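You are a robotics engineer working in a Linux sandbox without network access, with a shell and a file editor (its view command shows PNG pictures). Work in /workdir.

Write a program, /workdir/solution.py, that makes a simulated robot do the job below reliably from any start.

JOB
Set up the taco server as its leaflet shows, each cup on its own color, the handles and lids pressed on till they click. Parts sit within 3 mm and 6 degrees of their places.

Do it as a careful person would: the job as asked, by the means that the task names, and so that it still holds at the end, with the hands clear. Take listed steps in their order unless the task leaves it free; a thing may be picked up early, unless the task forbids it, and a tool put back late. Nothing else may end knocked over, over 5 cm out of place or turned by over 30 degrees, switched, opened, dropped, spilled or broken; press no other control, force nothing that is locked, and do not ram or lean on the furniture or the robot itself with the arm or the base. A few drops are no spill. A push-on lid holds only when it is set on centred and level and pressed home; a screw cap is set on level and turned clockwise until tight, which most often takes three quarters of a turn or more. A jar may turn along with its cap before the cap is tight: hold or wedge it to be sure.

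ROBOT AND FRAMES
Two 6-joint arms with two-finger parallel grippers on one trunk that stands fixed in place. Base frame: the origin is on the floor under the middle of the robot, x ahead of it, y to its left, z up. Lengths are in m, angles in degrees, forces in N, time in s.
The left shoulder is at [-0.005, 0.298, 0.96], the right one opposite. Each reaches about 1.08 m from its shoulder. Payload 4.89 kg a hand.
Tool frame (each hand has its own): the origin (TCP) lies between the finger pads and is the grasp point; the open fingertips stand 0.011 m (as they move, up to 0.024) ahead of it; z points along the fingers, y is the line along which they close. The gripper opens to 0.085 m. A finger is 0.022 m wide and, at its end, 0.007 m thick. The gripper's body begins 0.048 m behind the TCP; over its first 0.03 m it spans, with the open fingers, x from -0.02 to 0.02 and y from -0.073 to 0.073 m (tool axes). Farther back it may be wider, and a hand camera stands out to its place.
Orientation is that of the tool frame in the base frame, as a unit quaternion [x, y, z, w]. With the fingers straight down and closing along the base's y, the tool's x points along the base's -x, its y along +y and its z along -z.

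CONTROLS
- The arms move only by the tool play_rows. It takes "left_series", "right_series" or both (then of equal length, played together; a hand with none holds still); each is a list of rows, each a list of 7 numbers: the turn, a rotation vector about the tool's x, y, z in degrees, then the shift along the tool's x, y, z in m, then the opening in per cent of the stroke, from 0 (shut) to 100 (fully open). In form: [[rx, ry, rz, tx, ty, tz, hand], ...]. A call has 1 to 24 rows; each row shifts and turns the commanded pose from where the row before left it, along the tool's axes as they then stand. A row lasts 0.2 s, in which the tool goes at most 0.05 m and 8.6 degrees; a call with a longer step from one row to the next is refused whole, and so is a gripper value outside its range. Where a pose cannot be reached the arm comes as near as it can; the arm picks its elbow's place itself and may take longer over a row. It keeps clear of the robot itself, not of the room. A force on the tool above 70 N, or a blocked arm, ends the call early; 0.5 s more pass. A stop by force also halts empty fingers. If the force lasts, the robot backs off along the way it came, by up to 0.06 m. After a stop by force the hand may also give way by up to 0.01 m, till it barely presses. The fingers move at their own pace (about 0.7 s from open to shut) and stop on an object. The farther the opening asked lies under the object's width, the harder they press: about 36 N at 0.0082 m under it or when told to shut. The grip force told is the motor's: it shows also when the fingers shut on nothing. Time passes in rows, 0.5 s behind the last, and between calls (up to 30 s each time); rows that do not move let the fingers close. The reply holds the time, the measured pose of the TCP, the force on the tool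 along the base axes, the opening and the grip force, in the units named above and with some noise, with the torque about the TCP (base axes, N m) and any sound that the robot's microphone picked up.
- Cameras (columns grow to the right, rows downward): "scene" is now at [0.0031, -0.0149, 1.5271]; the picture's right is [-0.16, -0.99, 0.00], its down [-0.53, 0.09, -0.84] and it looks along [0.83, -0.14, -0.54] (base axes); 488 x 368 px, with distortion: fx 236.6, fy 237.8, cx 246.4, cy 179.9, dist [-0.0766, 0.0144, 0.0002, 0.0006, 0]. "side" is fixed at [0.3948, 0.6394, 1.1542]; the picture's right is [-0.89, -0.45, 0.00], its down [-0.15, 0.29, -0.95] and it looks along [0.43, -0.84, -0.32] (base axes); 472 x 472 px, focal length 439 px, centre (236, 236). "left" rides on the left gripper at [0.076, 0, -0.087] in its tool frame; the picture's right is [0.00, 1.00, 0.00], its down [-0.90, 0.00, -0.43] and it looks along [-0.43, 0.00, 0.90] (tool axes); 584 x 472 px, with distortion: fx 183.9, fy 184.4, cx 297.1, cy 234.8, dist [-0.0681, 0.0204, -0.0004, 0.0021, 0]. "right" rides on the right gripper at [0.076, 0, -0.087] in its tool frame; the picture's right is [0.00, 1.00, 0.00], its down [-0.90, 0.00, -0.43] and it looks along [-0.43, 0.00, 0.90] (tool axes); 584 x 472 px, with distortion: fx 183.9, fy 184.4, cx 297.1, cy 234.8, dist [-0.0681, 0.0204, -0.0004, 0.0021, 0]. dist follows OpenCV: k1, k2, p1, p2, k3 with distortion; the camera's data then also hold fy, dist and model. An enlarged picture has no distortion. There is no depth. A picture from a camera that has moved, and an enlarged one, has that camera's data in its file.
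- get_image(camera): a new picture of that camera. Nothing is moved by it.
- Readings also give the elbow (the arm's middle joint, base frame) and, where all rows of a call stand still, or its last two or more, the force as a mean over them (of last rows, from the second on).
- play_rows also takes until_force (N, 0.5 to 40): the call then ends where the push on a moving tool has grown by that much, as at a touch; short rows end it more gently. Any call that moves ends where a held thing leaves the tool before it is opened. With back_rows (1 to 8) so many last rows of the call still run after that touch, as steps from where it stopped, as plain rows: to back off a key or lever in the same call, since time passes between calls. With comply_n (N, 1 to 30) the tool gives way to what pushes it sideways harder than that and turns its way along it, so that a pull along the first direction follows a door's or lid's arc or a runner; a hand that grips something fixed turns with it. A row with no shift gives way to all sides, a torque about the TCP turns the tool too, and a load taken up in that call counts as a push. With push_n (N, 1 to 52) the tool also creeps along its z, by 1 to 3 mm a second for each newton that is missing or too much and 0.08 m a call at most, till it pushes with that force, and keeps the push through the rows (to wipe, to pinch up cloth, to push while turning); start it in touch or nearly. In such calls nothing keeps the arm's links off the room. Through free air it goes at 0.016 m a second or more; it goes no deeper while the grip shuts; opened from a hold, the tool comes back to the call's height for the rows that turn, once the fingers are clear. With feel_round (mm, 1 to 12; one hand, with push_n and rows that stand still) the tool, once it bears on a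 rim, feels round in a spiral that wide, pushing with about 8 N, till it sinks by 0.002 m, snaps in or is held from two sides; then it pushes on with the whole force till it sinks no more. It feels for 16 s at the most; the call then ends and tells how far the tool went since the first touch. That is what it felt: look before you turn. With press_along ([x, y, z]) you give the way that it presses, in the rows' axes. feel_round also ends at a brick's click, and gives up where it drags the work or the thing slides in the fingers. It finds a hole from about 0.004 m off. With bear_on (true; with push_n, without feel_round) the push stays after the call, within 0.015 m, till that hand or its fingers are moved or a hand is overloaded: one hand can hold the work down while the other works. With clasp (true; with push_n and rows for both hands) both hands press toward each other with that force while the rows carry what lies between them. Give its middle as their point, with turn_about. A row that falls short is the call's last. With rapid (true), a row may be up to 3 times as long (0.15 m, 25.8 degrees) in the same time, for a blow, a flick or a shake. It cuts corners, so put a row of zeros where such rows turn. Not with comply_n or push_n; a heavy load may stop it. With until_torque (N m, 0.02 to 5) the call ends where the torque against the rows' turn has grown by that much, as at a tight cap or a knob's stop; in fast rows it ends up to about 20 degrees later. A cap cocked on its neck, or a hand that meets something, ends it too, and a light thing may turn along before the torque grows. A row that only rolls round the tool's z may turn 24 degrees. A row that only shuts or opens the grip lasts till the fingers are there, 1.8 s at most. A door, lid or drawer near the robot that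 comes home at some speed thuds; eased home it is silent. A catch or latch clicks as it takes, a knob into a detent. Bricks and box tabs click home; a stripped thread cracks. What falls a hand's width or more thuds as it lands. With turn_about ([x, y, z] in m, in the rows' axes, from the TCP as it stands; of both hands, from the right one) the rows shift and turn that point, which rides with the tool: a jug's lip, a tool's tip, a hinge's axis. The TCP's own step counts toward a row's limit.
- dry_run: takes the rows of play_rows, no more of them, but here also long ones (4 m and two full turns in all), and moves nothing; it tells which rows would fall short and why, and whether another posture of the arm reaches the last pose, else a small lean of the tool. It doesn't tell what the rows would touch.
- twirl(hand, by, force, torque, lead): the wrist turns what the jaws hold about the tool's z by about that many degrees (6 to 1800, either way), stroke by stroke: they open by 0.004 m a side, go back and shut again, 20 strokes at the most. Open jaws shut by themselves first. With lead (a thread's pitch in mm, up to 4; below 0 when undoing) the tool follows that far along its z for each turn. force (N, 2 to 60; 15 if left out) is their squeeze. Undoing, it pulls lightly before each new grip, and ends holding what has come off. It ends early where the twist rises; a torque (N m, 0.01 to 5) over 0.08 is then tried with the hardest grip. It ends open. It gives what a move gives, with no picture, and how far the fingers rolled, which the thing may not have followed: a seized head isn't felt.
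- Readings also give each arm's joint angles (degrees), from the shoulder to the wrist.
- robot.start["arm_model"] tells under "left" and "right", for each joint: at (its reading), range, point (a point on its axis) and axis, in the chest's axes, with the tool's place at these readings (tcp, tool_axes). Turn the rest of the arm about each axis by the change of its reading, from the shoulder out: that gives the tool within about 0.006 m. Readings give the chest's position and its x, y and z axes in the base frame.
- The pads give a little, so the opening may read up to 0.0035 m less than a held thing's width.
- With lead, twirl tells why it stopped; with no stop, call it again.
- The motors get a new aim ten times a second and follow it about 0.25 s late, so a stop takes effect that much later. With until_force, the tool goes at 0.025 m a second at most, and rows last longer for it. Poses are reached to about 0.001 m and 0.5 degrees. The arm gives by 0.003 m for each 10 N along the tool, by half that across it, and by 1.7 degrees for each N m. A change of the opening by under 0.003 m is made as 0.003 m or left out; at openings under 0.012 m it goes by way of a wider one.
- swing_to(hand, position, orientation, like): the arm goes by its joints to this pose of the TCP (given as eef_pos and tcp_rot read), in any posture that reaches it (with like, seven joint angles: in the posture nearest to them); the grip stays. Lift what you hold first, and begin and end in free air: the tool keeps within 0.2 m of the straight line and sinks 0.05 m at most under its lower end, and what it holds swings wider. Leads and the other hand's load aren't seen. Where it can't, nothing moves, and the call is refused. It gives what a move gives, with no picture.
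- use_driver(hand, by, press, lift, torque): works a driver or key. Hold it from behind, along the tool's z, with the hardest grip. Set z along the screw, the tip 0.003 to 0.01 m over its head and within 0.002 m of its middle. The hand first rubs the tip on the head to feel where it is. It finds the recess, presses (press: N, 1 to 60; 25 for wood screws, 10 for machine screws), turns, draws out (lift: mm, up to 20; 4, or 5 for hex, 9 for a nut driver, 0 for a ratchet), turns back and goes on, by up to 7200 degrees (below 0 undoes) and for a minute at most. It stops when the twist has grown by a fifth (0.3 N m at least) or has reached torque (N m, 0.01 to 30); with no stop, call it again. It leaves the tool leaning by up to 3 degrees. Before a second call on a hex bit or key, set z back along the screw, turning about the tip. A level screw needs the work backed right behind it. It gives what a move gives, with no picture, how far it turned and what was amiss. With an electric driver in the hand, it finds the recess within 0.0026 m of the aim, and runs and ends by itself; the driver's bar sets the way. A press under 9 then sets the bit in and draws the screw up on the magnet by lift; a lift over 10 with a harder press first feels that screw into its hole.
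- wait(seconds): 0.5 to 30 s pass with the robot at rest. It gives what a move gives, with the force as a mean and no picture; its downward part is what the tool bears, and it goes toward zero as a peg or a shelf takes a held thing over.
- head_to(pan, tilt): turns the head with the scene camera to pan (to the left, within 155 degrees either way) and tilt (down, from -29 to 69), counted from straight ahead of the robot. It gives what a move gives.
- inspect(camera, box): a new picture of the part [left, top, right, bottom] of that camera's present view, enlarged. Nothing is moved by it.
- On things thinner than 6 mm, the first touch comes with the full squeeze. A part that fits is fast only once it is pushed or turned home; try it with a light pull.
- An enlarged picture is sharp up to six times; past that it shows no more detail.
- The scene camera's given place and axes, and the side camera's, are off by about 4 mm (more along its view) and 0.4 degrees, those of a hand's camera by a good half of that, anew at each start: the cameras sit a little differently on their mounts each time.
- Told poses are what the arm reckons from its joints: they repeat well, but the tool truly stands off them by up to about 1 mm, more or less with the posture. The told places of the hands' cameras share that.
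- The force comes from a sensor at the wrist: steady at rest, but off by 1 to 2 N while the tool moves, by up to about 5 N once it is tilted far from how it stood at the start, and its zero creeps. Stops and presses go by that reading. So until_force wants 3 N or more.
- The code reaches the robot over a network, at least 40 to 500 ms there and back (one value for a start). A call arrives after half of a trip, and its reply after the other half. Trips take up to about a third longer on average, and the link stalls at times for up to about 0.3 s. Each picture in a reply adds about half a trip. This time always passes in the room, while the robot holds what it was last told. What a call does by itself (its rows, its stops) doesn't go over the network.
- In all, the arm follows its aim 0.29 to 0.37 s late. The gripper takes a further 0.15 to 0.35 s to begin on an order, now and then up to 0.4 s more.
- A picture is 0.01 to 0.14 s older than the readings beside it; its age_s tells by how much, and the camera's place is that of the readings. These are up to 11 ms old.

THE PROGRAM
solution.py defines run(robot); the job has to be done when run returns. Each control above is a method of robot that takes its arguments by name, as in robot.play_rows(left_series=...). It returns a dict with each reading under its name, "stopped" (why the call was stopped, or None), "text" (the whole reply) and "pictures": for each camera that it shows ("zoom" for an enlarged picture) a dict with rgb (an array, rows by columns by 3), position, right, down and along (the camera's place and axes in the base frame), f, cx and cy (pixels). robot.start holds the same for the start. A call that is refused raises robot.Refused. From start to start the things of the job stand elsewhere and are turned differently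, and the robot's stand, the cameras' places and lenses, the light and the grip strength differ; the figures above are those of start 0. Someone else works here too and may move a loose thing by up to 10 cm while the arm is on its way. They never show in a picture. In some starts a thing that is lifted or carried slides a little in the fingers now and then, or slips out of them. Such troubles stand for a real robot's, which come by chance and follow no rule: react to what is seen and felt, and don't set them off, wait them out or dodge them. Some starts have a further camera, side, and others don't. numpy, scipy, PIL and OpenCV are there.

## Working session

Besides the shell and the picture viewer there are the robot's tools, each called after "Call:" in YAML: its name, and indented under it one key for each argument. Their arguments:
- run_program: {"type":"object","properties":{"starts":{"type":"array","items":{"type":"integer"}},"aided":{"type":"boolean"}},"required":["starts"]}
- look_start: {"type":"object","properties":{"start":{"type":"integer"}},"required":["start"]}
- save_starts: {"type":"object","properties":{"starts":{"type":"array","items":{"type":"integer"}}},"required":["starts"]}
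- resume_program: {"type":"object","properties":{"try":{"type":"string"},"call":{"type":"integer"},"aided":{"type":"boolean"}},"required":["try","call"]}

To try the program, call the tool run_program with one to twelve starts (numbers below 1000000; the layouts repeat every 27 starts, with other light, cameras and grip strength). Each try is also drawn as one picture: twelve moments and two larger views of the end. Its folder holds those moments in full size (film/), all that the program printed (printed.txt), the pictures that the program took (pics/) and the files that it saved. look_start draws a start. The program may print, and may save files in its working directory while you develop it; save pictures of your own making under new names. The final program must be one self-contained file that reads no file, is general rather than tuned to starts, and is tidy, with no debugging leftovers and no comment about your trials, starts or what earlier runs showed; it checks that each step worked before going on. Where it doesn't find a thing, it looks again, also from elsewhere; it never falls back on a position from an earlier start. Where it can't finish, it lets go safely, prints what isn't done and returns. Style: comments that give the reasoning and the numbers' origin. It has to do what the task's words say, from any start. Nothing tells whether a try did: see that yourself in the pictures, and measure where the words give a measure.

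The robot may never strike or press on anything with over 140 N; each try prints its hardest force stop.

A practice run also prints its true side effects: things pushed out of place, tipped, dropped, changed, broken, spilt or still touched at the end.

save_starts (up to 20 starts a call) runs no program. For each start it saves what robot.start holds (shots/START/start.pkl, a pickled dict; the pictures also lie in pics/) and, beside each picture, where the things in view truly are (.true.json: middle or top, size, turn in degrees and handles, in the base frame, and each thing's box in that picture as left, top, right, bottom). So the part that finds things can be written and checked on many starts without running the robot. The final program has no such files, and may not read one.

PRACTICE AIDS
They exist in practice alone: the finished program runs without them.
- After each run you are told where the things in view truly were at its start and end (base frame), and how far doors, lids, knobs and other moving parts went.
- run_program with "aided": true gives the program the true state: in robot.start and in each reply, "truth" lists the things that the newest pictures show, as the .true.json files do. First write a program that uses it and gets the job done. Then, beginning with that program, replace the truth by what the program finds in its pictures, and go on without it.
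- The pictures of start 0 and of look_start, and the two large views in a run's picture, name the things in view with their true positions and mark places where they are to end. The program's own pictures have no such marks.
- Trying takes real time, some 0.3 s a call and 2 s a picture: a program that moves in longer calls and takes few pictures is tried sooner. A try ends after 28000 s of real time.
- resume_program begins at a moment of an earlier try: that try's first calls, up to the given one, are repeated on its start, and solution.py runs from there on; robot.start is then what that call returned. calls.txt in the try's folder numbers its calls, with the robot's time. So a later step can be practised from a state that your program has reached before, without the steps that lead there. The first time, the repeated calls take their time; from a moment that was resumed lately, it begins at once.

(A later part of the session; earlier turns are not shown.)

View /workdir/pics/m.png

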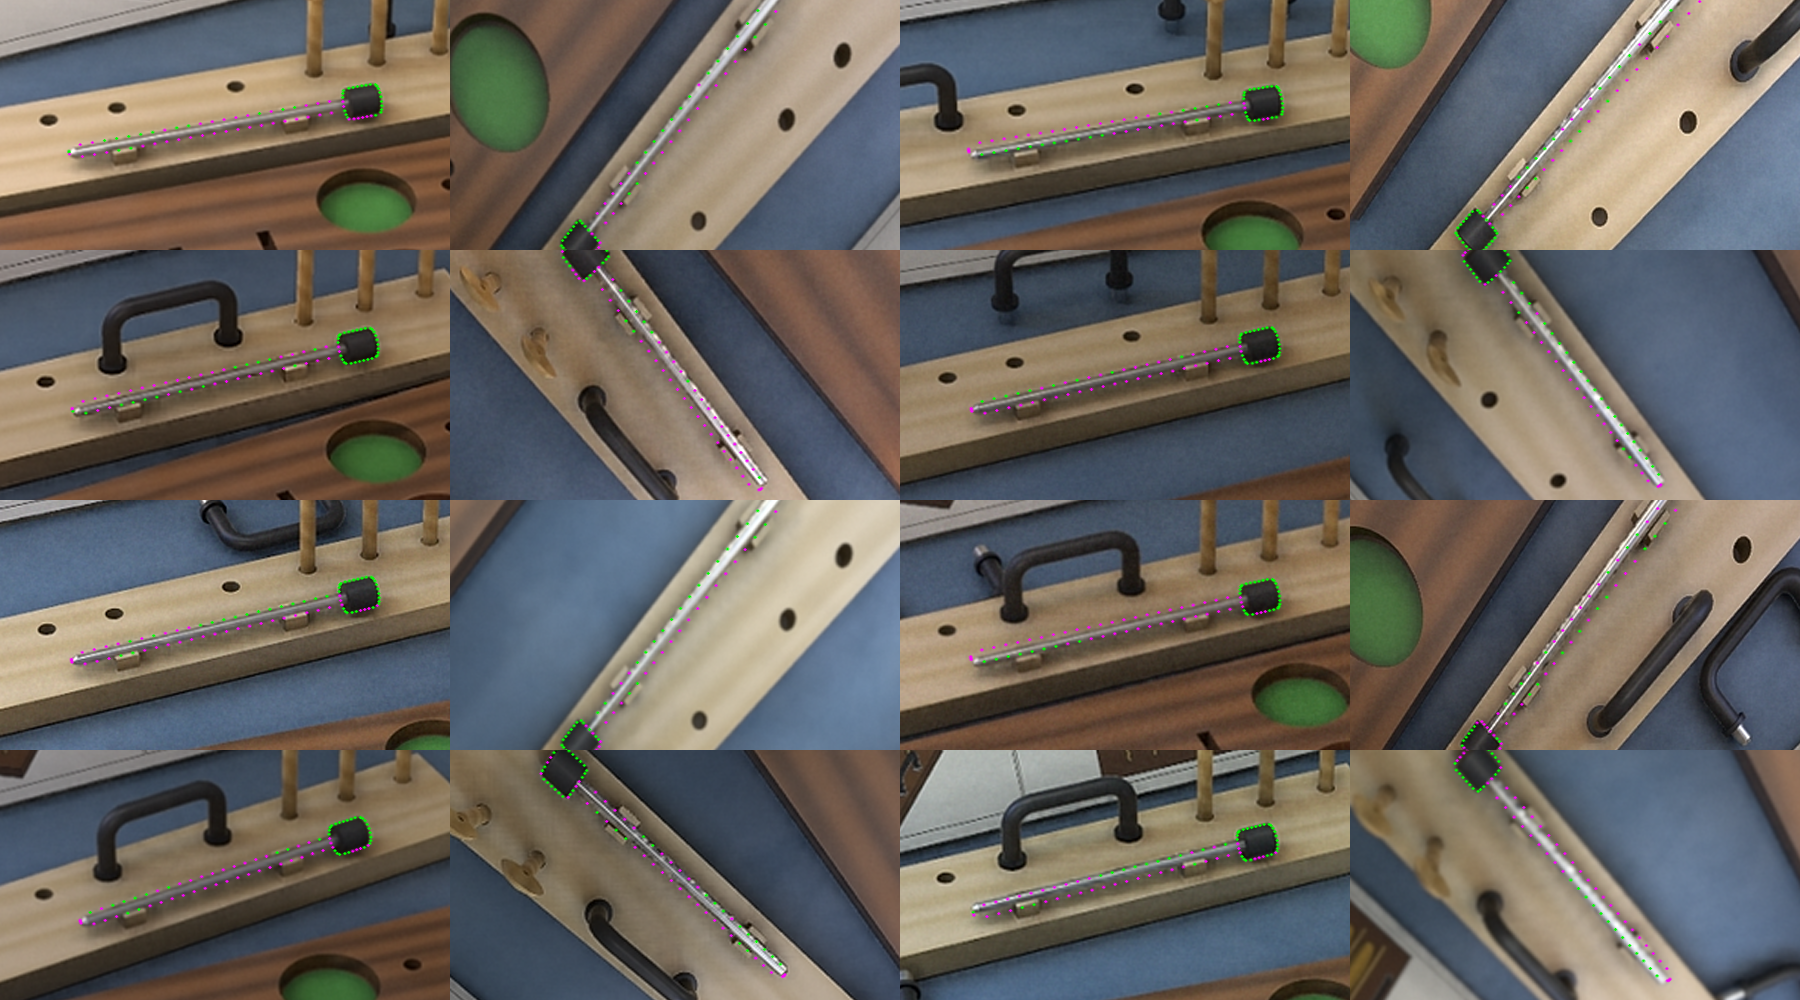

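```bash
cd /workdir && ls && wc -l src/*.py && cat src/a_head.py src/b_shapes.py
```

```text
E4.pkl
build.py
cam.py
data.py
dev_close.py
dev_collect.py
ed.py
exlib.py
lay.py
lib.py
mock.py
mont.py
o.txt
o1.txt
o2.txt
pics
runs
shots
solution.py
src
start0
t1.py
t10.py
t11.py
t12.py
t13.py
t13.sh
t14.py
t15.py
t16.py
t17.py
t2.py
t3.py
t4.py
t5.py
t6.py
t7.py
t8.py
t9.py
viz.py
  132 src/a_head.py
  293 src/b_shapes.py
  263 src/c_vision.py
  147 src/d_search.py
  212 src/e_arm.py
  201 src/f_room.py
 1248 total
"""Set up the taco server as its leaflet shows.

The leaflet's order is kept: four dividers into the slots, the tie rod through
them, two handles, three cups, three lids, three spoons, three shells.

Every part is known by a wire model of its edges. Parts are found by matching
these models to enlarged pictures and measured by fitting them to the edges:
once before the grasp, once in the hand over their place, and once after the
release. Grasps and routes are chosen against a model of the arms and of all
that was seen on the table. Lengths are in metres and angles in degrees, but the
parts' drawings are in millimetres. A pose is a 4 x 4 matrix.
"""
import itertools
from functools import cached_property

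import cv2
import numpy as np
from scipy import ndimage
from scipy.optimize import least_squares
from scipy.spatial.transform import Rotation

MM = 0.001


class Setback(Exception):
    """A step did not work out; the caller may look again and retry."""


# --------------------------------------------------------------------------
# Poses
# --------------------------------------------------------------------------

X, Y, Z = np.eye(3)
# The tool with its fingers down and its camera on the robot's side.
DOWN = np.diag([-1.0, 1.0, -1.0, 1.0])
inv = np.linalg.inv


def norm(v):
    return np.linalg.norm(v, axis=-1)


def unit(v):
    v = np.asarray(v, float)
    return v / np.maximum(norm(v), 1e-12)[..., None]


def dot(a, b):
    return np.einsum('...i,...i->...', a, b)


def shift(v):
    """The pose (or poses) of a shift by v."""
    v = np.asarray(v, float)
    pose = np.tile(np.eye(4), v.shape[:-1] + (1, 1))
    pose[..., :3, 3] = v
    return pose


def turn(axis, degrees=1.0):
    """The pose (or poses) of a turn by the rotation vector axis * degrees."""
    vector = np.asarray(degrees, float)[..., None] * axis
    pose = shift(np.zeros_like(vector))
    matrix = Rotation.from_rotvec(vector.reshape(-1, 3), degrees=True).as_matrix()
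    pose[..., :3, :3] = matrix.reshape(vector.shape + (3,))
    return pose


def motion(six):
    """A shift and a rotation vector as one pose."""
    return shift(six[..., :3]) @ turn(six[..., 3:])


def six_of(pose):
    """The inverse of motion."""
    return np.r_[pose[:3, 3], Rotation.from_matrix(pose[:3, :3]).as_rotvec(degrees=True)]


def frame(origin, x, y, z):
    pose = shift(origin)
    pose[:3, :3] = np.column_stack([x, y, z])
    return pose


def place_of(pose):
    return pose[..., :3, 3]


def moved_to(pose, place):
    """The same orientation at another place."""
    return shift(place - place_of(pose)) @ pose


def carry(pose, points):
    """Points given in the pose's frame, in the frame that the pose is given in."""
    points = np.asarray(points, float)
    origin = place_of(pose) if points.ndim == 1 else pose[..., None, :3, 3]
    return swing(pose, points) + origin


def swing(pose, vectors):
    return vectors @ np.swapaxes(pose[..., :3, :3], -1, -2)


def heading(v):
    return np.degrees(np.arctan2(v[..., 1], v[..., 0]))


def angle_between(a, b):
    return np.degrees(np.arccos(np.clip(dot(unit(a), unit(b)), -1, 1)))


def turn_onto(a, b):
    """The least turn that takes direction a to direction b."""
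    return turn(unit(np.cross(a, b)), angle_between(a, b))


def lattice(*axes):
    """Every combination of the values given for each axis, one a row."""
    return np.stack(np.meshgrid(*axes, indexing='ij'), -1).reshape(-1, len(axes)).astype(float)


def corners_of(boxes):
    return np.vstack([lattice(*box.T) for box in boxes])


def span(reach, step):
    """Steps from -reach to reach, with zero among them."""
    count = int(reach / step + 1e-6)
    return np.arange(-count, count + 1) * step


# --------------------------------------------------------------------------
# The kit, in millimetres, as measured on the parts
# --------------------------------------------------------------------------

# The base's frame lies in the middle of its top: x runs toward the cups' end,
# y toward the green well.
BASE_HALF = (162, 100)
BASE_THICK = 20
SLOTS_X = (-112, -68, -24, 20)
WELL_X, WELL_DEPTH = 76, 10
WELLS_Y = {'white': -64, 'red': 0, 'green': 64}
SPOON_X, SPOON_DEPTH = 120, 15
HANDLE_X, HANDLE_LEG, HANDLE_BAR, HANDLE_PIN = 148, 32, 34, 12
ROD_Y, ROD_Z = 69, 26
ROD_SHAFT, ROD_KNOB = 146, 16
CUP_HEIGHT = 38
LID_SKIRT, LID_TOP, LID_KNOB_TOP = 6, 8, 21
SHELL_HEIGHT = 55
# The board that the rod, the handles and the spoons come on, from the middle of its top.
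BOARD_THICK = 18
BOARD_ROD, BOARD_HANDLES, BOARD_SPOONS, BOARD_ROW = (75, -22, 8), (-105, -5), (70, 105, 140), 18


class Shape:
    """The wire model of a part.

    Each edge sample has a centre, a tangent and a radius: it stands for one side
    of a tube's outline, or, with radius 0, for a sharp edge. A sharp edge shows
    if one of its two faces does, or, if it is 'faint', only against the
    background. 'darker' tells on which side of it the picture is darker, if any.
    """

    def __init__(self, name):
        self.name = name
        self.samples = []
        self.patches = {}  # colour: points that have it; a search starts from the very first
        self.solids = []   # (low corner, high corner) of boxes that fill the part
        self.rests = []    # the poses in which it comes to rest over the table top
        self.alike = [np.eye(4)]  # turns that leave the part as it is
        self.twins = [np.eye(4)]  # turns that only a close look tells apart
        self.round_about = None   # the index of its axis, if it is round

    def edge(self, path, radius=0.0, faces=(0, 0), faint=False, darker=0):
        path = np.asarray(path, float)
        middle = (path[1:] + path[:-1]) / 2
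        faces = [np.broadcast_to(face, middle.shape) for face in faces]
        traits = np.broadcast_to([radius * MM, faint, darker], middle.shape)
        self.samples.append(np.hstack([middle * MM, unit(np.diff(path, axis=0)), *faces, traits]))

    def tube(self, path, radius, dark=False):
        for side in (1, -1):
            self.edge(path, side * radius, darker=-side * dark)

    def ring(self, centre, radius, count, axis=Z, hole=False, taper=0.0, **traits):
        """The rim of a round face that looks along axis, or of a hole in such a face."""
        path = circle(centre, radius, count, axis)
        outward = unit(path[1:] + path[:-1] - 2 * np.asarray(centre))
        self.edge(path, faces=(axis, axis if hole else outward + taper * axis), **traits)

    def polygon(self, corners, counts, **traits):
        for start, end, count in zip(corners, corners[1:] + corners[:1], counts):
            self.edge(line(start, end, count), **traits)

    def block(self, low, high, counts):
        """The twelve edges of a box, with so many samples along each axis."""
        for along in range(3):
            a, b = (along + 1) % 3, (along + 2) % 3
            for side_a, side_b in itertools.product((-1, 1), repeat=2):
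                ends = np.array([low, high], float)
                ends[:, a] = (high if side_a > 0 else low)[a]
                ends[:, b] = (high if side_b > 0 else low)[b]
                self.edge(line(*ends, counts[along]),
                          faces=(side_a * np.eye(3)[a], side_b * np.eye(3)[b]))

    def patch(self, colour, points):
        self.patches[colour] = np.vstack([*self.patches.get(colour, ()), np.multiply(points, MM)])

    def solid(self, low, high):
        self.solids.append(np.array([low, high], float) * MM)

    def rest(self, height, axis=Z, degrees=0):
        self.rests.append(shift(Z * height * MM) @ turn(axis, degrees))

    @cached_property
    def wire(self):
        return np.vstack(self.samples)

    @cached_property
    def bounds(self):
        corners = np.vstack(self.solids)
        return np.array([corners.min(0), corners.max(0)])

    @cached_property
    def middle(self):
        return self.bounds.mean(0)

    @cached_property
    def radius(self):
        return norm(self.wire[:, :3] - self.middle).max()


def line(start, end, count):
    return np.linspace(start, end, count + 1)


def circle(centre, radius, count, axis=Z):
    first = np.roll(np.abs(axis), 1) * radius
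    return centre + swing(turn(axis, np.linspace(0, 360, count + 1)), first)


def base_shape():
    shape = Shape('base')
    low, high = (-BASE_HALF[0], -BASE_HALF[1], -BASE_THICK), (*BASE_HALF, 0)
    shape.block(low, high, (24, 16, 1))
    shape.solid(low, high)
    shape.rest(BASE_THICK)
    for x in SLOTS_X:
        corners = [(x + 3.2, -55, 0), (x + 3.2, 55, 0), (x - 3.2, 55, 0), (x - 3.2, -55, 0)]
        shape.polygon(corners, (9, 1, 9, 1), darker=1)
    for colour in ('red', 'green', 'white'):
        y = WELLS_Y[colour]
        shape.ring((WELL_X, y, 0), 24.5, 16, hole=True)
        shape.ring((SPOON_X, y, 0), 4.3, 8, hole=True, darker=1)
        shape.patch(colour, circle((WELL_X, y, -WELL_DEPTH / 2), 13, 6)[1:])
    for x, y in lattice((-HANDLE_X, HANDLE_X), (-HANDLE_LEG, HANDLE_LEG)):
        shape.ring((x, y, 0), 4.1, 8, hole=True, darker=1)
    return shape


def divider_shape():
    """The origin lies where the plate stands on the base; the hole is at +y."""
    shape = Shape('divider')
    shape.block((-3, -78, 0), (3, 78, 42), (3, 20, 8))
    shape.solid((-3, -78, 0), (3, 78, 42))
    shape.solid((-3, -55, -10), (3, 55, 0))
    for side in (1, -1):
        shape.ring((3 * side, ROD_Y, ROD_Z), 3.8, 10, side * X, hole=True)
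    shape.patch('wood', [(0, y, 40) for y in (0, 72, -72, 25, -25, 50, -50)])
    shape.twins.append(turn(Z, 180))
    shape.rest(14)  # in its stand
    return shape


def rod_shape():
    """The origin lies where the shaft leaves the knob; the tip points along -x."""
    shape = Shape('tie rod')
    shape.round_about = 0
    shape.tube(line((3 - ROD_SHAFT, 0, 0), (-6, 0, 0), 22), 3)
    shape.tube(line((1, 0, 0), (ROD_KNOB - 1, 0, 0), 6), 8, dark=True)
    shape.ring((ROD_KNOB, 0, 0), 7.7, 20, X, faint=True)
    shape.ring((0, 0, 0), 7.9, 20, -X, faint=True)
    shape.ring((-ROD_SHAFT, 0, 0), 1, 6, -X, faint=True, taper=0.7)
    shape.solid((-ROD_SHAFT, -3, -3), (0, 3, 3))
    shape.solid((0, -8, -8), (ROD_KNOB, 8, 8))
    shape.patch('black', [(9, 0, 0), (9, 4, 0), (9, -4, 0), (13, 0, 0), (5, 0, 0)])
    shape.patch('steel', line((-20, 0, 0), (-140, 0, 0), 6))
    shape.rest(BOARD_THICK + BOARD_ROD[2])
    shape.rest(8, -Y, 2)
    return shape


def handle_shape():
    """The origin lies between the collars' undersides; the bar runs along y."""
    shape = Shape('handle')
    shape.alike.append(turn(Z, 180))
    shape.tube(line((0, -20, HANDLE_BAR), (0, 20, HANDLE_BAR), 8), 4.9)
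    shape.solid((-5, -32, 29), (5, 32, 39))
    shape.patch('black', (0, 0, HANDLE_BAR))
    bend = np.radians(np.linspace(0, 90, 5))
    for side in (1, -1):
        y = side * HANDLE_LEG
        shape.tube(line((0, y, 6), (0, y, 22), 4), 4.9)
        shape.tube(np.c_[0 * bend, side * (20 + 12 * np.cos(bend)), 22 + 12 * np.sin(bend)], 4.9)
        shape.tube(line((0, y, -10), (0, y, -2), 2), 3.8)
        shape.ring((0, y, 0), 7.5, 12, -Z, faint=True)
        shape.solid((-5, y - 5, 3), (5, y + 5, 32))
        shape.solid((-7, y - 7, 0), (7, y + 7, 3))
        shape.solid((-4, y - 4, -HANDLE_PIN), (4, y + 4, 0))
        shape.patch('black', [(0, y, 4), (0, y, 18), (0, side * 28, 30), (0, side * 15, HANDLE_BAR)])
    shape.patch('not black', [(0, 0, 12), (0, 0, 50), (0, 48, 20), (0, -48, 20)])
    shape.rest(BOARD_THICK)
    shape.rest(HANDLE_PIN)
    shape.rest(7.5, Y, 95)
    return shape


def cup_shape(colour):
    shape = Shape(colour + ' cup')
    shape.round_about = 2
    shape.ring((0, 0, CUP_HEIGHT), 27, 36)
    shape.ring((0, 0, CUP_HEIGHT), 24, 18, hole=True)
    shape.ring((0, 0, 1), 23.6, 28, -Z, taper=0.2)
    shape.tube(line((0, 0, 28), (0, 0, 37), 2), 27)
    shape.solid((-24, -24, 0), (24, 24, CUP_HEIGHT))
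    shape.patch(colour, [(0, 0, 35), *circle((0, 0, 36), 19, 8)[1:]])
    shape.rest(0)
    return shape


def lid_shape():
    """The lid is clear: both sides of its skirt show."""
    shape = Shape('lid')
    shape.round_about = 2
    shape.ring((0, 0, 7.5), 30, 32, faint=True)
    for radius in (30, 28.5):
        shape.ring((0, 0, 0), radius, 20, -Z, faint=True)
    shape.ring((0, 0, LID_KNOB_TOP), 8, 20, faint=True, darker=1, taper=0.3)
    shape.ring((0, 0, LID_TOP), 8.1, 20, -Z, faint=True, darker=-1)
    shape.tube(line((0, 0, 10), (0, 0, 19), 3), 8.6, dark=True)
    shape.solid((-26, -26, 0), (26, 26, LID_TOP))
    shape.solid((-8, -8, LID_TOP), (8, 8, LID_KNOB_TOP))
    shape.patch('black', [(0, 0, 16), *circle((0, 0, 16), 5, 4)[1:]])
    shape.patch('not black', circle((0, 0, LID_TOP), 24, 5)[1:])
    shape.rest(0)
    return shape


def spoon_shape():
    """The origin lies at the stem's end; the bowl is hollow toward -y."""
    shape = Shape('spoon')
    shape.tube(line((0, 0, 2), (0, 0, 14), 2), 4)
    shape.tube(line((0, 0, 16), (0, 0, 60), 12), 4)
    shape.ring((0, 0, 0.5), 3.7, 6, -Z, faint=True)
    around = np.radians(np.linspace(-60, 240, 25))
    shape.edge(np.c_[11 * np.cos(around), 0 * around - 2, 78 + 15.4 * np.sin(around)])
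    shape.solid((-4, -4, 0), (4, 4, 64))
    shape.solid((-11, -2.2, 64), (11, 2.2, 93))
    shape.patch('wood', [(0, 0, 78), (7, 0, 78), (-7, 0, 78), (0, 0, 88), (0, 0, 55), (0, 0, 30)])
    shape.twins.append(turn(Z, 180))
    shape.rest(BOARD_THICK - SPOON_DEPTH)
    return shape


def shell_rim(angles, inset=0):
    """A disc, folded round a radius of 9.3 till its walls lean out by 10.5 degrees."""
    across, along = 60 * np.sin(np.radians(angles)), 61.3 * np.cos(np.radians(angles))
    bend = np.minimum(np.abs(across) / 9.3, np.radians(79.5))
    wall, radius = np.abs(across) - 9.3 * bend, 9.3 - inset
    return np.c_[np.sign(across) * (radius * np.sin(bend) + wall * np.cos(bend)), along,
                 10 - radius * np.cos(bend) + wall * np.sin(bend)]


def shell_shape():
    """The origin lies under the middle of the fold, which runs along y."""
    shape = Shape('shell')
    shape.alike.append(turn(Z, 180))
    shape.edge(shell_rim(np.linspace(0, 360, 73)))
    for side in (1, -1):
        shape.edge(shell_rim(side * np.linspace(40, 140, 15), inset=2.2))
    shape.solid((-12, -60, 0), (12, 60, 25))
    shape.solid((-16, -45, 25), (16, 45, 44))
    shape.solid((-17, -25, 44), (17, 25, SHELL_HEIGHT))
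    shape.patch('corn', [(0, 0, 25), (0, 50, 10), (0, -50, 10), (11, 0, 42), (-11, 0, 42),
                         (0, 28, 20), (0, -28, 20)])
    shape.rest(8)  # in its rack
    shape.rest(0)
    return shape


def board_shape():
    shape = Shape('board')
    shape.block((-160, -35, -BOARD_THICK), (160, 35, 0), (24, 10, 1))
    shape.solid((-160, -35, -BOARD_THICK), (160, 35, 0))
    for x in (-45, 45):
        shape.solid((x - 6, -28, 0), (x + 6, -16, 5))  # the rod's rests
    for x, leg in lattice(BOARD_HANDLES, (-HANDLE_LEG, HANDLE_LEG)):
        shape.ring((x + leg, BOARD_ROW, 0), 4.3, 10, hole=True, darker=1)
    for x in BOARD_SPOONS:
        shape.ring((x, BOARD_ROW, 0), 4.3, 10, hole=True, darker=1)
    shape.patch('wood', [(x, -5, 0) for x in (0, -150, 150, -100, 100, -50, 50)])
    shape.twins.append(turn(Z, 180))
    shape.rest(BOARD_THICK)
    return shape


def leaflet_shape():
    """An A3 sheet that leans back. It is only there to be kept clear of."""
    shape = Shape('leaflet')
    shape.polygon([(0, -210, 0), (0, 210, 0), (0, 210, 297), (0, -210, 297)], (28, 20, 28, 20),
                  faces=(-X, -X))
    shape.solid((-5, -210, 0), (10, 210, 297))
    shape.patch('not table', lattice([0], (0, -195, 195), (15, 70, 150)))
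    shape.patch('table', lattice([-15], (-230, 230), (0, 50)))
    shape.rest(0, Y, 30)
    return shape


BASE, DIVIDER, ROD, HANDLE = base_shape(), divider_shape(), rod_shape(), handle_shape()
LID, SPOON, SHELL = lid_shape(), spoon_shape(), shell_shape()
BOARD, LEAFLET = board_shape(), leaflet_shape()
CUPS = {colour: cup_shape(colour) for colour in WELLS_Y}
```

```bash
cd /workdir && cat src/c_vision.py
```

```text
# --------------------------------------------------------------------------
# Pictures, and fitting wire models to them
# --------------------------------------------------------------------------

def camera_pose(picture):
    pose = frame(picture['position'], picture['right'], picture['down'], picture['along'])
    return motion(six_of(pose))


def ray_share(eye, points, pose, boxes, margin=0.0):
    """At what share of the way from the eye to each point does the sight meet one of the boxes?"""
    back = inv(pose)
    eye = carry(back, eye)
    rays = (carry(back, points) - eye)[:, None] + 1e-12
    boxes = np.asarray(boxes)
    near, far = (boxes[:, 0] - margin - eye) / rays, (boxes[:, 1] + margin - eye) / rays
    enter, leave = np.minimum(near, far).max(-1), np.maximum(near, far).min(-1)
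    return np.where((0 < enter) & (enter < leave), enter, np.inf).min(-1)


class View:
    """An enlarged picture (it has no distortion) and its camera's pose."""

    DIRECTIONS = 16
    BLOCK = 5  # pixels

    def __init__(self, picture, pose, screens=()):
        self.rgb = np.asarray(picture['rgb'], np.float32)
        self.f = picture['f']
        # Array indices count from the first pixel's middle, cx and cy from its corner.
        self.centre = np.array([picture['cx'], picture['cy']]) - 0.5
        self.size = np.array(self.rgb.shape[1::-1])
        self.pose = pose
        self.screens = list(screens)  # (pose, boxes) of the robot's own parts
        self.depth = np.full(self.size[::-1] // self.BLOCK + 1, np.inf)  # of what blocks the sight
        self.block(screens, 2 * MM)

    @property
    def eye(self):
        return place_of(self.pose)

    def pixels(self, points):
        return self.flatten(carry(inv(self.pose), points))

    def flatten(self, local):
        return self.centre + self.f * local[..., :2] / np.maximum(local[..., 2:], 1e-6)

    def contains(self, pixels):
        return ((pixels > 2) & (pixels < self.size - 3)).all(-1)

    def index(self, pixels):
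        whole = np.rint(np.clip(pixels, 0, self.size - 1)).astype(int)
        return whole[..., 1], whole[..., 0]

    def hides(self, points, screens=()):
        shares = [ray_share(self.eye, points, *screen, 1 * MM) for screen in self.screens]
        shares += [ray_share(self.eye, points, *screen, -0.5 * MM) for screen in screens]
        return np.min(shares, 0, initial=np.inf) < 1

    def block(self, screens, margin=0.0):
        """Note boxes that block the sight, for the quick test of many points."""
        rows, columns = [(np.arange(count) + 0.5) * self.BLOCK for count in self.depth.shape]
        flat = (lattice(rows, columns)[:, ::-1] - self.centre) / self.f
        ahead = carry(self.pose, np.c_[flat, np.ones(len(flat))])
        for pose, boxes in screens:
            pixels = self.pixels(carry(pose, corners_of(boxes)))
            if (pixels.max(0) > 0).all() and (pixels.min(0) < self.size).all():
                depth = ray_share(self.eye, ahead, pose, boxes, margin)
                self.depth = np.minimum(self.depth, depth.reshape(self.depth.shape))

    def spot(self, local):
        """Which points, given in the camera's frame, are in sight, and their array indices."""
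        pixels = self.flatten(local)
        rows, columns = self.index(pixels)
        free = local[..., 2] < self.depth[rows // self.BLOCK, columns // self.BLOCK] + 3 * MM
        return self.contains(pixels) & free, (rows, columns)

    @cached_property
    def slopes(self):
        """The colour gradient across and down the picture, in levels a pixel."""
        smooth = cv2.GaussianBlur(self.rgb, (0, 0), 0.7)
        return [cv2.Sobel(smooth, cv2.CV_32F, *order) / 8 for order in ((1, 0), (0, 1))]

    @cached_property
    def least_edge(self):
        """The gradient that stands out from this picture's grain and from the wood's figure."""
        grain = np.median(np.hypot(*map(norm, self.slopes))[::3, ::3])
        return max(2.2 * grain, 0.03 * np.median(self.rgb[::3, ::3].max(-1)))

    @cached_property
    def edge_distance(self):
        """For each direction of the gradient, every pixel's distance from such an edge."""
        across, down = self.slopes
        edges = cv2.Canny((16 * across).astype(np.int16), (16 * down).astype(np.int16),
                          10 * self.least_edge, 18 * self.least_edge, L2gradient=True) > 0
        strength = np.hypot(norm(across), norm(down))
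        edges &= strength > 0.4 * ndimage.maximum_filter(strength, 5)
        angle = 0.5 * np.arctan2(2 * dot(across, down), dot(across, across) - dot(down, down))
        angle += np.pi * (across.sum(-1) * np.cos(angle) + down.sum(-1) * np.sin(angle) < 0)
        sector = 2 * np.pi / self.DIRECTIONS
        maps = []
        for k in range(self.DIRECTIONS):
            others = np.ones(edges.shape, np.uint8)
            others[edges] = np.cos(angle[edges] - k * sector) < np.cos(sector)
            maps.append(cv2.distanceTransform(others, cv2.DIST_L2, 3).clip(0, 255).astype(np.uint8))
        return np.array(maps)

    @cached_property
    def colours(self):
        """Masks of the kit's colours, wide enough to hold under any cast of the light."""
        red, green, blue = cv2.GaussianBlur(self.rgb, (0, 0), 1.0).transpose(2, 0, 1) + 4
        value = np.maximum(np.maximum(red, green), blue)
        warmth = (red - blue) / (red + blue)
        table = (warmth < -0.09) & (blue > green) & (green > red)
        level = np.median(value[table]) if table.mean() > 0.03 else np.median(value)
        table &= value > 0.45 * level
        black = (value < 0.75 * level) & (np.abs(warmth) < 0.2) & (green < 0.56 * (red + blue))
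        return {
            'table': table,
            'not table': ~table,
            'black': black,
            'not black': ~black,
            'white': (red > 0.7 * level) & (np.abs(warmth) < 0.13),
            'steel': np.abs(warmth) < 0.1,
            'red': (red > 1.6 * green) & (green - blue < 0.3 * (red - green)),
            'green': (green > 0.95 * red) & (green > 1.25 * blue),
            'wood': (warmth > 0.04) & (green > 0.62 * red) & (green > blue) & (green < 1.05 * red),
            'corn': (warmth > 0.2) & (green > 0.55 * red) & (green - blue > 0.7 * (red - green)),
        }

    def edges_near(self, pixels, normals, darker, reach):
        """Search along each normal. Gives the offsets of edges, and how sure each is (0 to 1)."""
        steps = np.arange(-reach - 1, reach + 2)
        grid = (pixels[:, None] + steps[:, None] * normals[:, None]).astype(np.float32)
        across, down = [cv2.remap(slope, grid, None, cv2.INTER_CUBIC) for slope in self.slopes]
        cos, sin = normals.T[..., None, None]
        along = across * cos + down * sin
        strength, askew = norm(along), norm(down * cos - across * sin)
        # Sharpening leaves weak echoes beside a strong edge.
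        rival = ndimage.maximum_filter1d(strength, 7, axis=1) + 1e-6
        # A shadow's rim is a broad slope: only what rises above its surroundings counts.
        sharp = np.maximum(strength - 1.5 * ndimage.grey_opening(strength, (1, 9)), 0)
        sure = sharp ** 4 / (sharp ** 4 + self.least_edge ** 4)
        sure *= np.minimum(2 * strength / rival, 1) ** 2 * (askew < 0.6 * strength)
        sure *= along.sum(-1) * darker[:, None] <= 0
        before, here, after = strength[:, :-2], strength[:, 1:-1], strength[:, 2:]
        peak = (here > before) & (here >= after)
        between = 0.5 * (after - before) / np.maximum(2 * here - before - after, 1e-6)
        return steps[1:-1] + between * peak, sure[:, 1:-1] * peak


def outline(wire, local):
    """A wire model as a camera sees it, for its pose (or poses) in the camera's frame.

    Gives the edge points, the normals of the planes through the eye that touch
    the part there, and whether each sample faces the camera.
    """
    centre, tangent = carry(local, wire[:, :3]), swing(local, wire[:, 3:6])
    side = np.cross(tangent, unit(centre))
    first, second = [dot(swing(local, wire[:, i:i + 3]), centre) <= 0 for i in (6, 9)]
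    facing = (first | second) & ~(first & second & (wire[:, 13] > 0)) & (norm(side) > 0.3)
    side = unit(side)
    return centre + wire[:, 12:13] * side, side, facing


class Trace:
    """The edges that one view shows near a wire model at a given pose."""

    def __init__(self, shape, pose, view, reach, screens=()):
        local = inv(view.pose) @ pose
        points, side, shown = outline(shape.wire, local)
        pixels = view.flatten(points)
        shown &= view.contains(pixels)
        world = carry(view.pose, points)
        # The boxes are square where the part is round: only their cores hide its own edges.
        cores = [box.mean(0) + (box - box.mean(0)) * 0.68 for box in shape.solids]
        shown &= ~view.hides(world, screens) & (ray_share(view.eye, world, pose, cores) > 1)
        self.view, self.shown = view, shown
        self.points = carry(inv(local), points[shown])
        self.pixels, self.normals = pixels[shown], unit(side[shown, :2])
        self.scale = view.f / max(carry(local, shape.middle)[2], 0.05)  # pixels a metre
        self.offsets = self.sure = np.zeros((0, 1))
        if shown.any():
            self.offsets, self.sure = view.edges_near(
                self.pixels, self.normals, shape.wire[shown, 14], int(reach * self.scale) + 3)

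    def displacement(self, pose):
        """How far each sample moves along its normal, in pixels, with the part at pose."""
        return dot(self.view.pixels(carry(pose, self.points)) - self.pixels, self.normals)

    def pull(self, now, blur):
        """The edge that draws each sample, its weight, and how well the sample sits on it.

        An edge counts less the farther off it lies; blur (m) sets how fast.
        """
        spread = max(blur * self.scale, 0.8)
        votes = self.sure * np.exp(-0.5 * ((self.offsets - now[:, None]) / spread) ** 2)
        total = votes.sum(1)
        goal = (votes * self.offsets).sum(1) / np.maximum(total, 1e-9)
        return goal, np.sqrt(total / (total + 0.25)) / spread, votes.max(1)


class Fit:
    """A wire model's pose, fitted to the edges in some views.

    slack holds six tolerances (three shifts, three turns) about the expected pose,
    along the given axes; a tiny one keeps that motion out of the fit. The edges
    draw the model first from afar (reach), then only from close by.
    """

    FINE = 0.4 * MM

    def __init__(self, shape, pose, views, slack, axes=None, reach=3 * MM, screens=(),
                 expected=None):
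        expected = pose if expected is None else expected
        pivot = shift(carry(expected, shape.middle)) if axes is None else axes
        rest, slack = inv(pivot) @ expected, np.asarray(slack, float)
        six = six_of(inv(pivot) @ pose @ inv(rest))
        probes = np.vstack([np.zeros(6), np.diag([1e-5] * 3 + [1e-2] * 3)])
        for blur in [*np.geomspace(reach, self.FINE, 4), self.FINE]:
            traces = [Trace(shape, pose, view, 2.5 * blur, screens) for view in views]
            for _ in range(4):
                # Neighbouring samples err alike, so the expectation weighs three times.
                rows, gaps = [np.diag(3 / slack)], [-3 * six / slack]
                poses = pivot @ motion(six + probes) @ rest
                for trace in traces:
                    moved = trace.displacement(poses)
                    goal, weight, _ = trace.pull(moved[0], blur)
                    rows.append((moved[1:] - moved[0]).T / probes.sum(0) * weight[:, None])
                    gaps.append((goal - moved[0]) * weight)
                six = six + np.linalg.lstsq(np.vstack(rows), np.concatenate(gaps), rcond=None)[0]
            pose = pivot @ motion(six) @ rest
        self.shape, self.pose, self.traces = shape, pose, traces
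        self.hits = [trace.pull(trace.displacement(pose), 1.5 * self.FINE)[2] for trace in traces]
        self.seen = sum(map(len, self.hits))
        # The share of the visible samples that lie on an edge; a handful proves nothing.
        self.score = sum(map(np.sum, self.hits)) / max(self.seen, 20)


def mount_error(views, base):
    """How a hand's camera truly sits, from its views of the base in several postures.

    Only the true mount puts the base at one and the same place in all of them.
    Gives the correction to the camera's told pose, and the base's pose.
    """
    fits = [Fit(BASE, base, [view], [0.01] * 3 + [2] * 3, reach=5 * MM) for view in views]
    fits = [fit for fit in fits if fit.score > 0.5]
    if len(fits) < len(views) - 1:
        raise Setback('the base is not clear in the pictures')
    pulls = [fit.traces[0].pull(fit.traces[0].displacement(fit.pose), Fit.FINE) for fit in fits]

    def misfit(values):
        error, pose = motion(values[:6]), base @ motion(values[6:])
        gaps = [values[:6] / ([3 * MM] * 3 + [0.3] * 3), pose[2, :2] / 2e-4]
        for fit, (goal, weight, _) in zip(fits, pulls):
            told = fit.traces[0].view.pose
            gaps.append((fit.traces[0].displacement(told @ inv(told @ error) @ pose) - goal) * weight / 3)
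        return np.concatenate(gaps)

    values = least_squares(misfit, np.zeros(12), x_scale=([MM] * 3 + [0.2] * 3) * 2).x
    return motion(values[:6]), base @ motion(values[6:])
```

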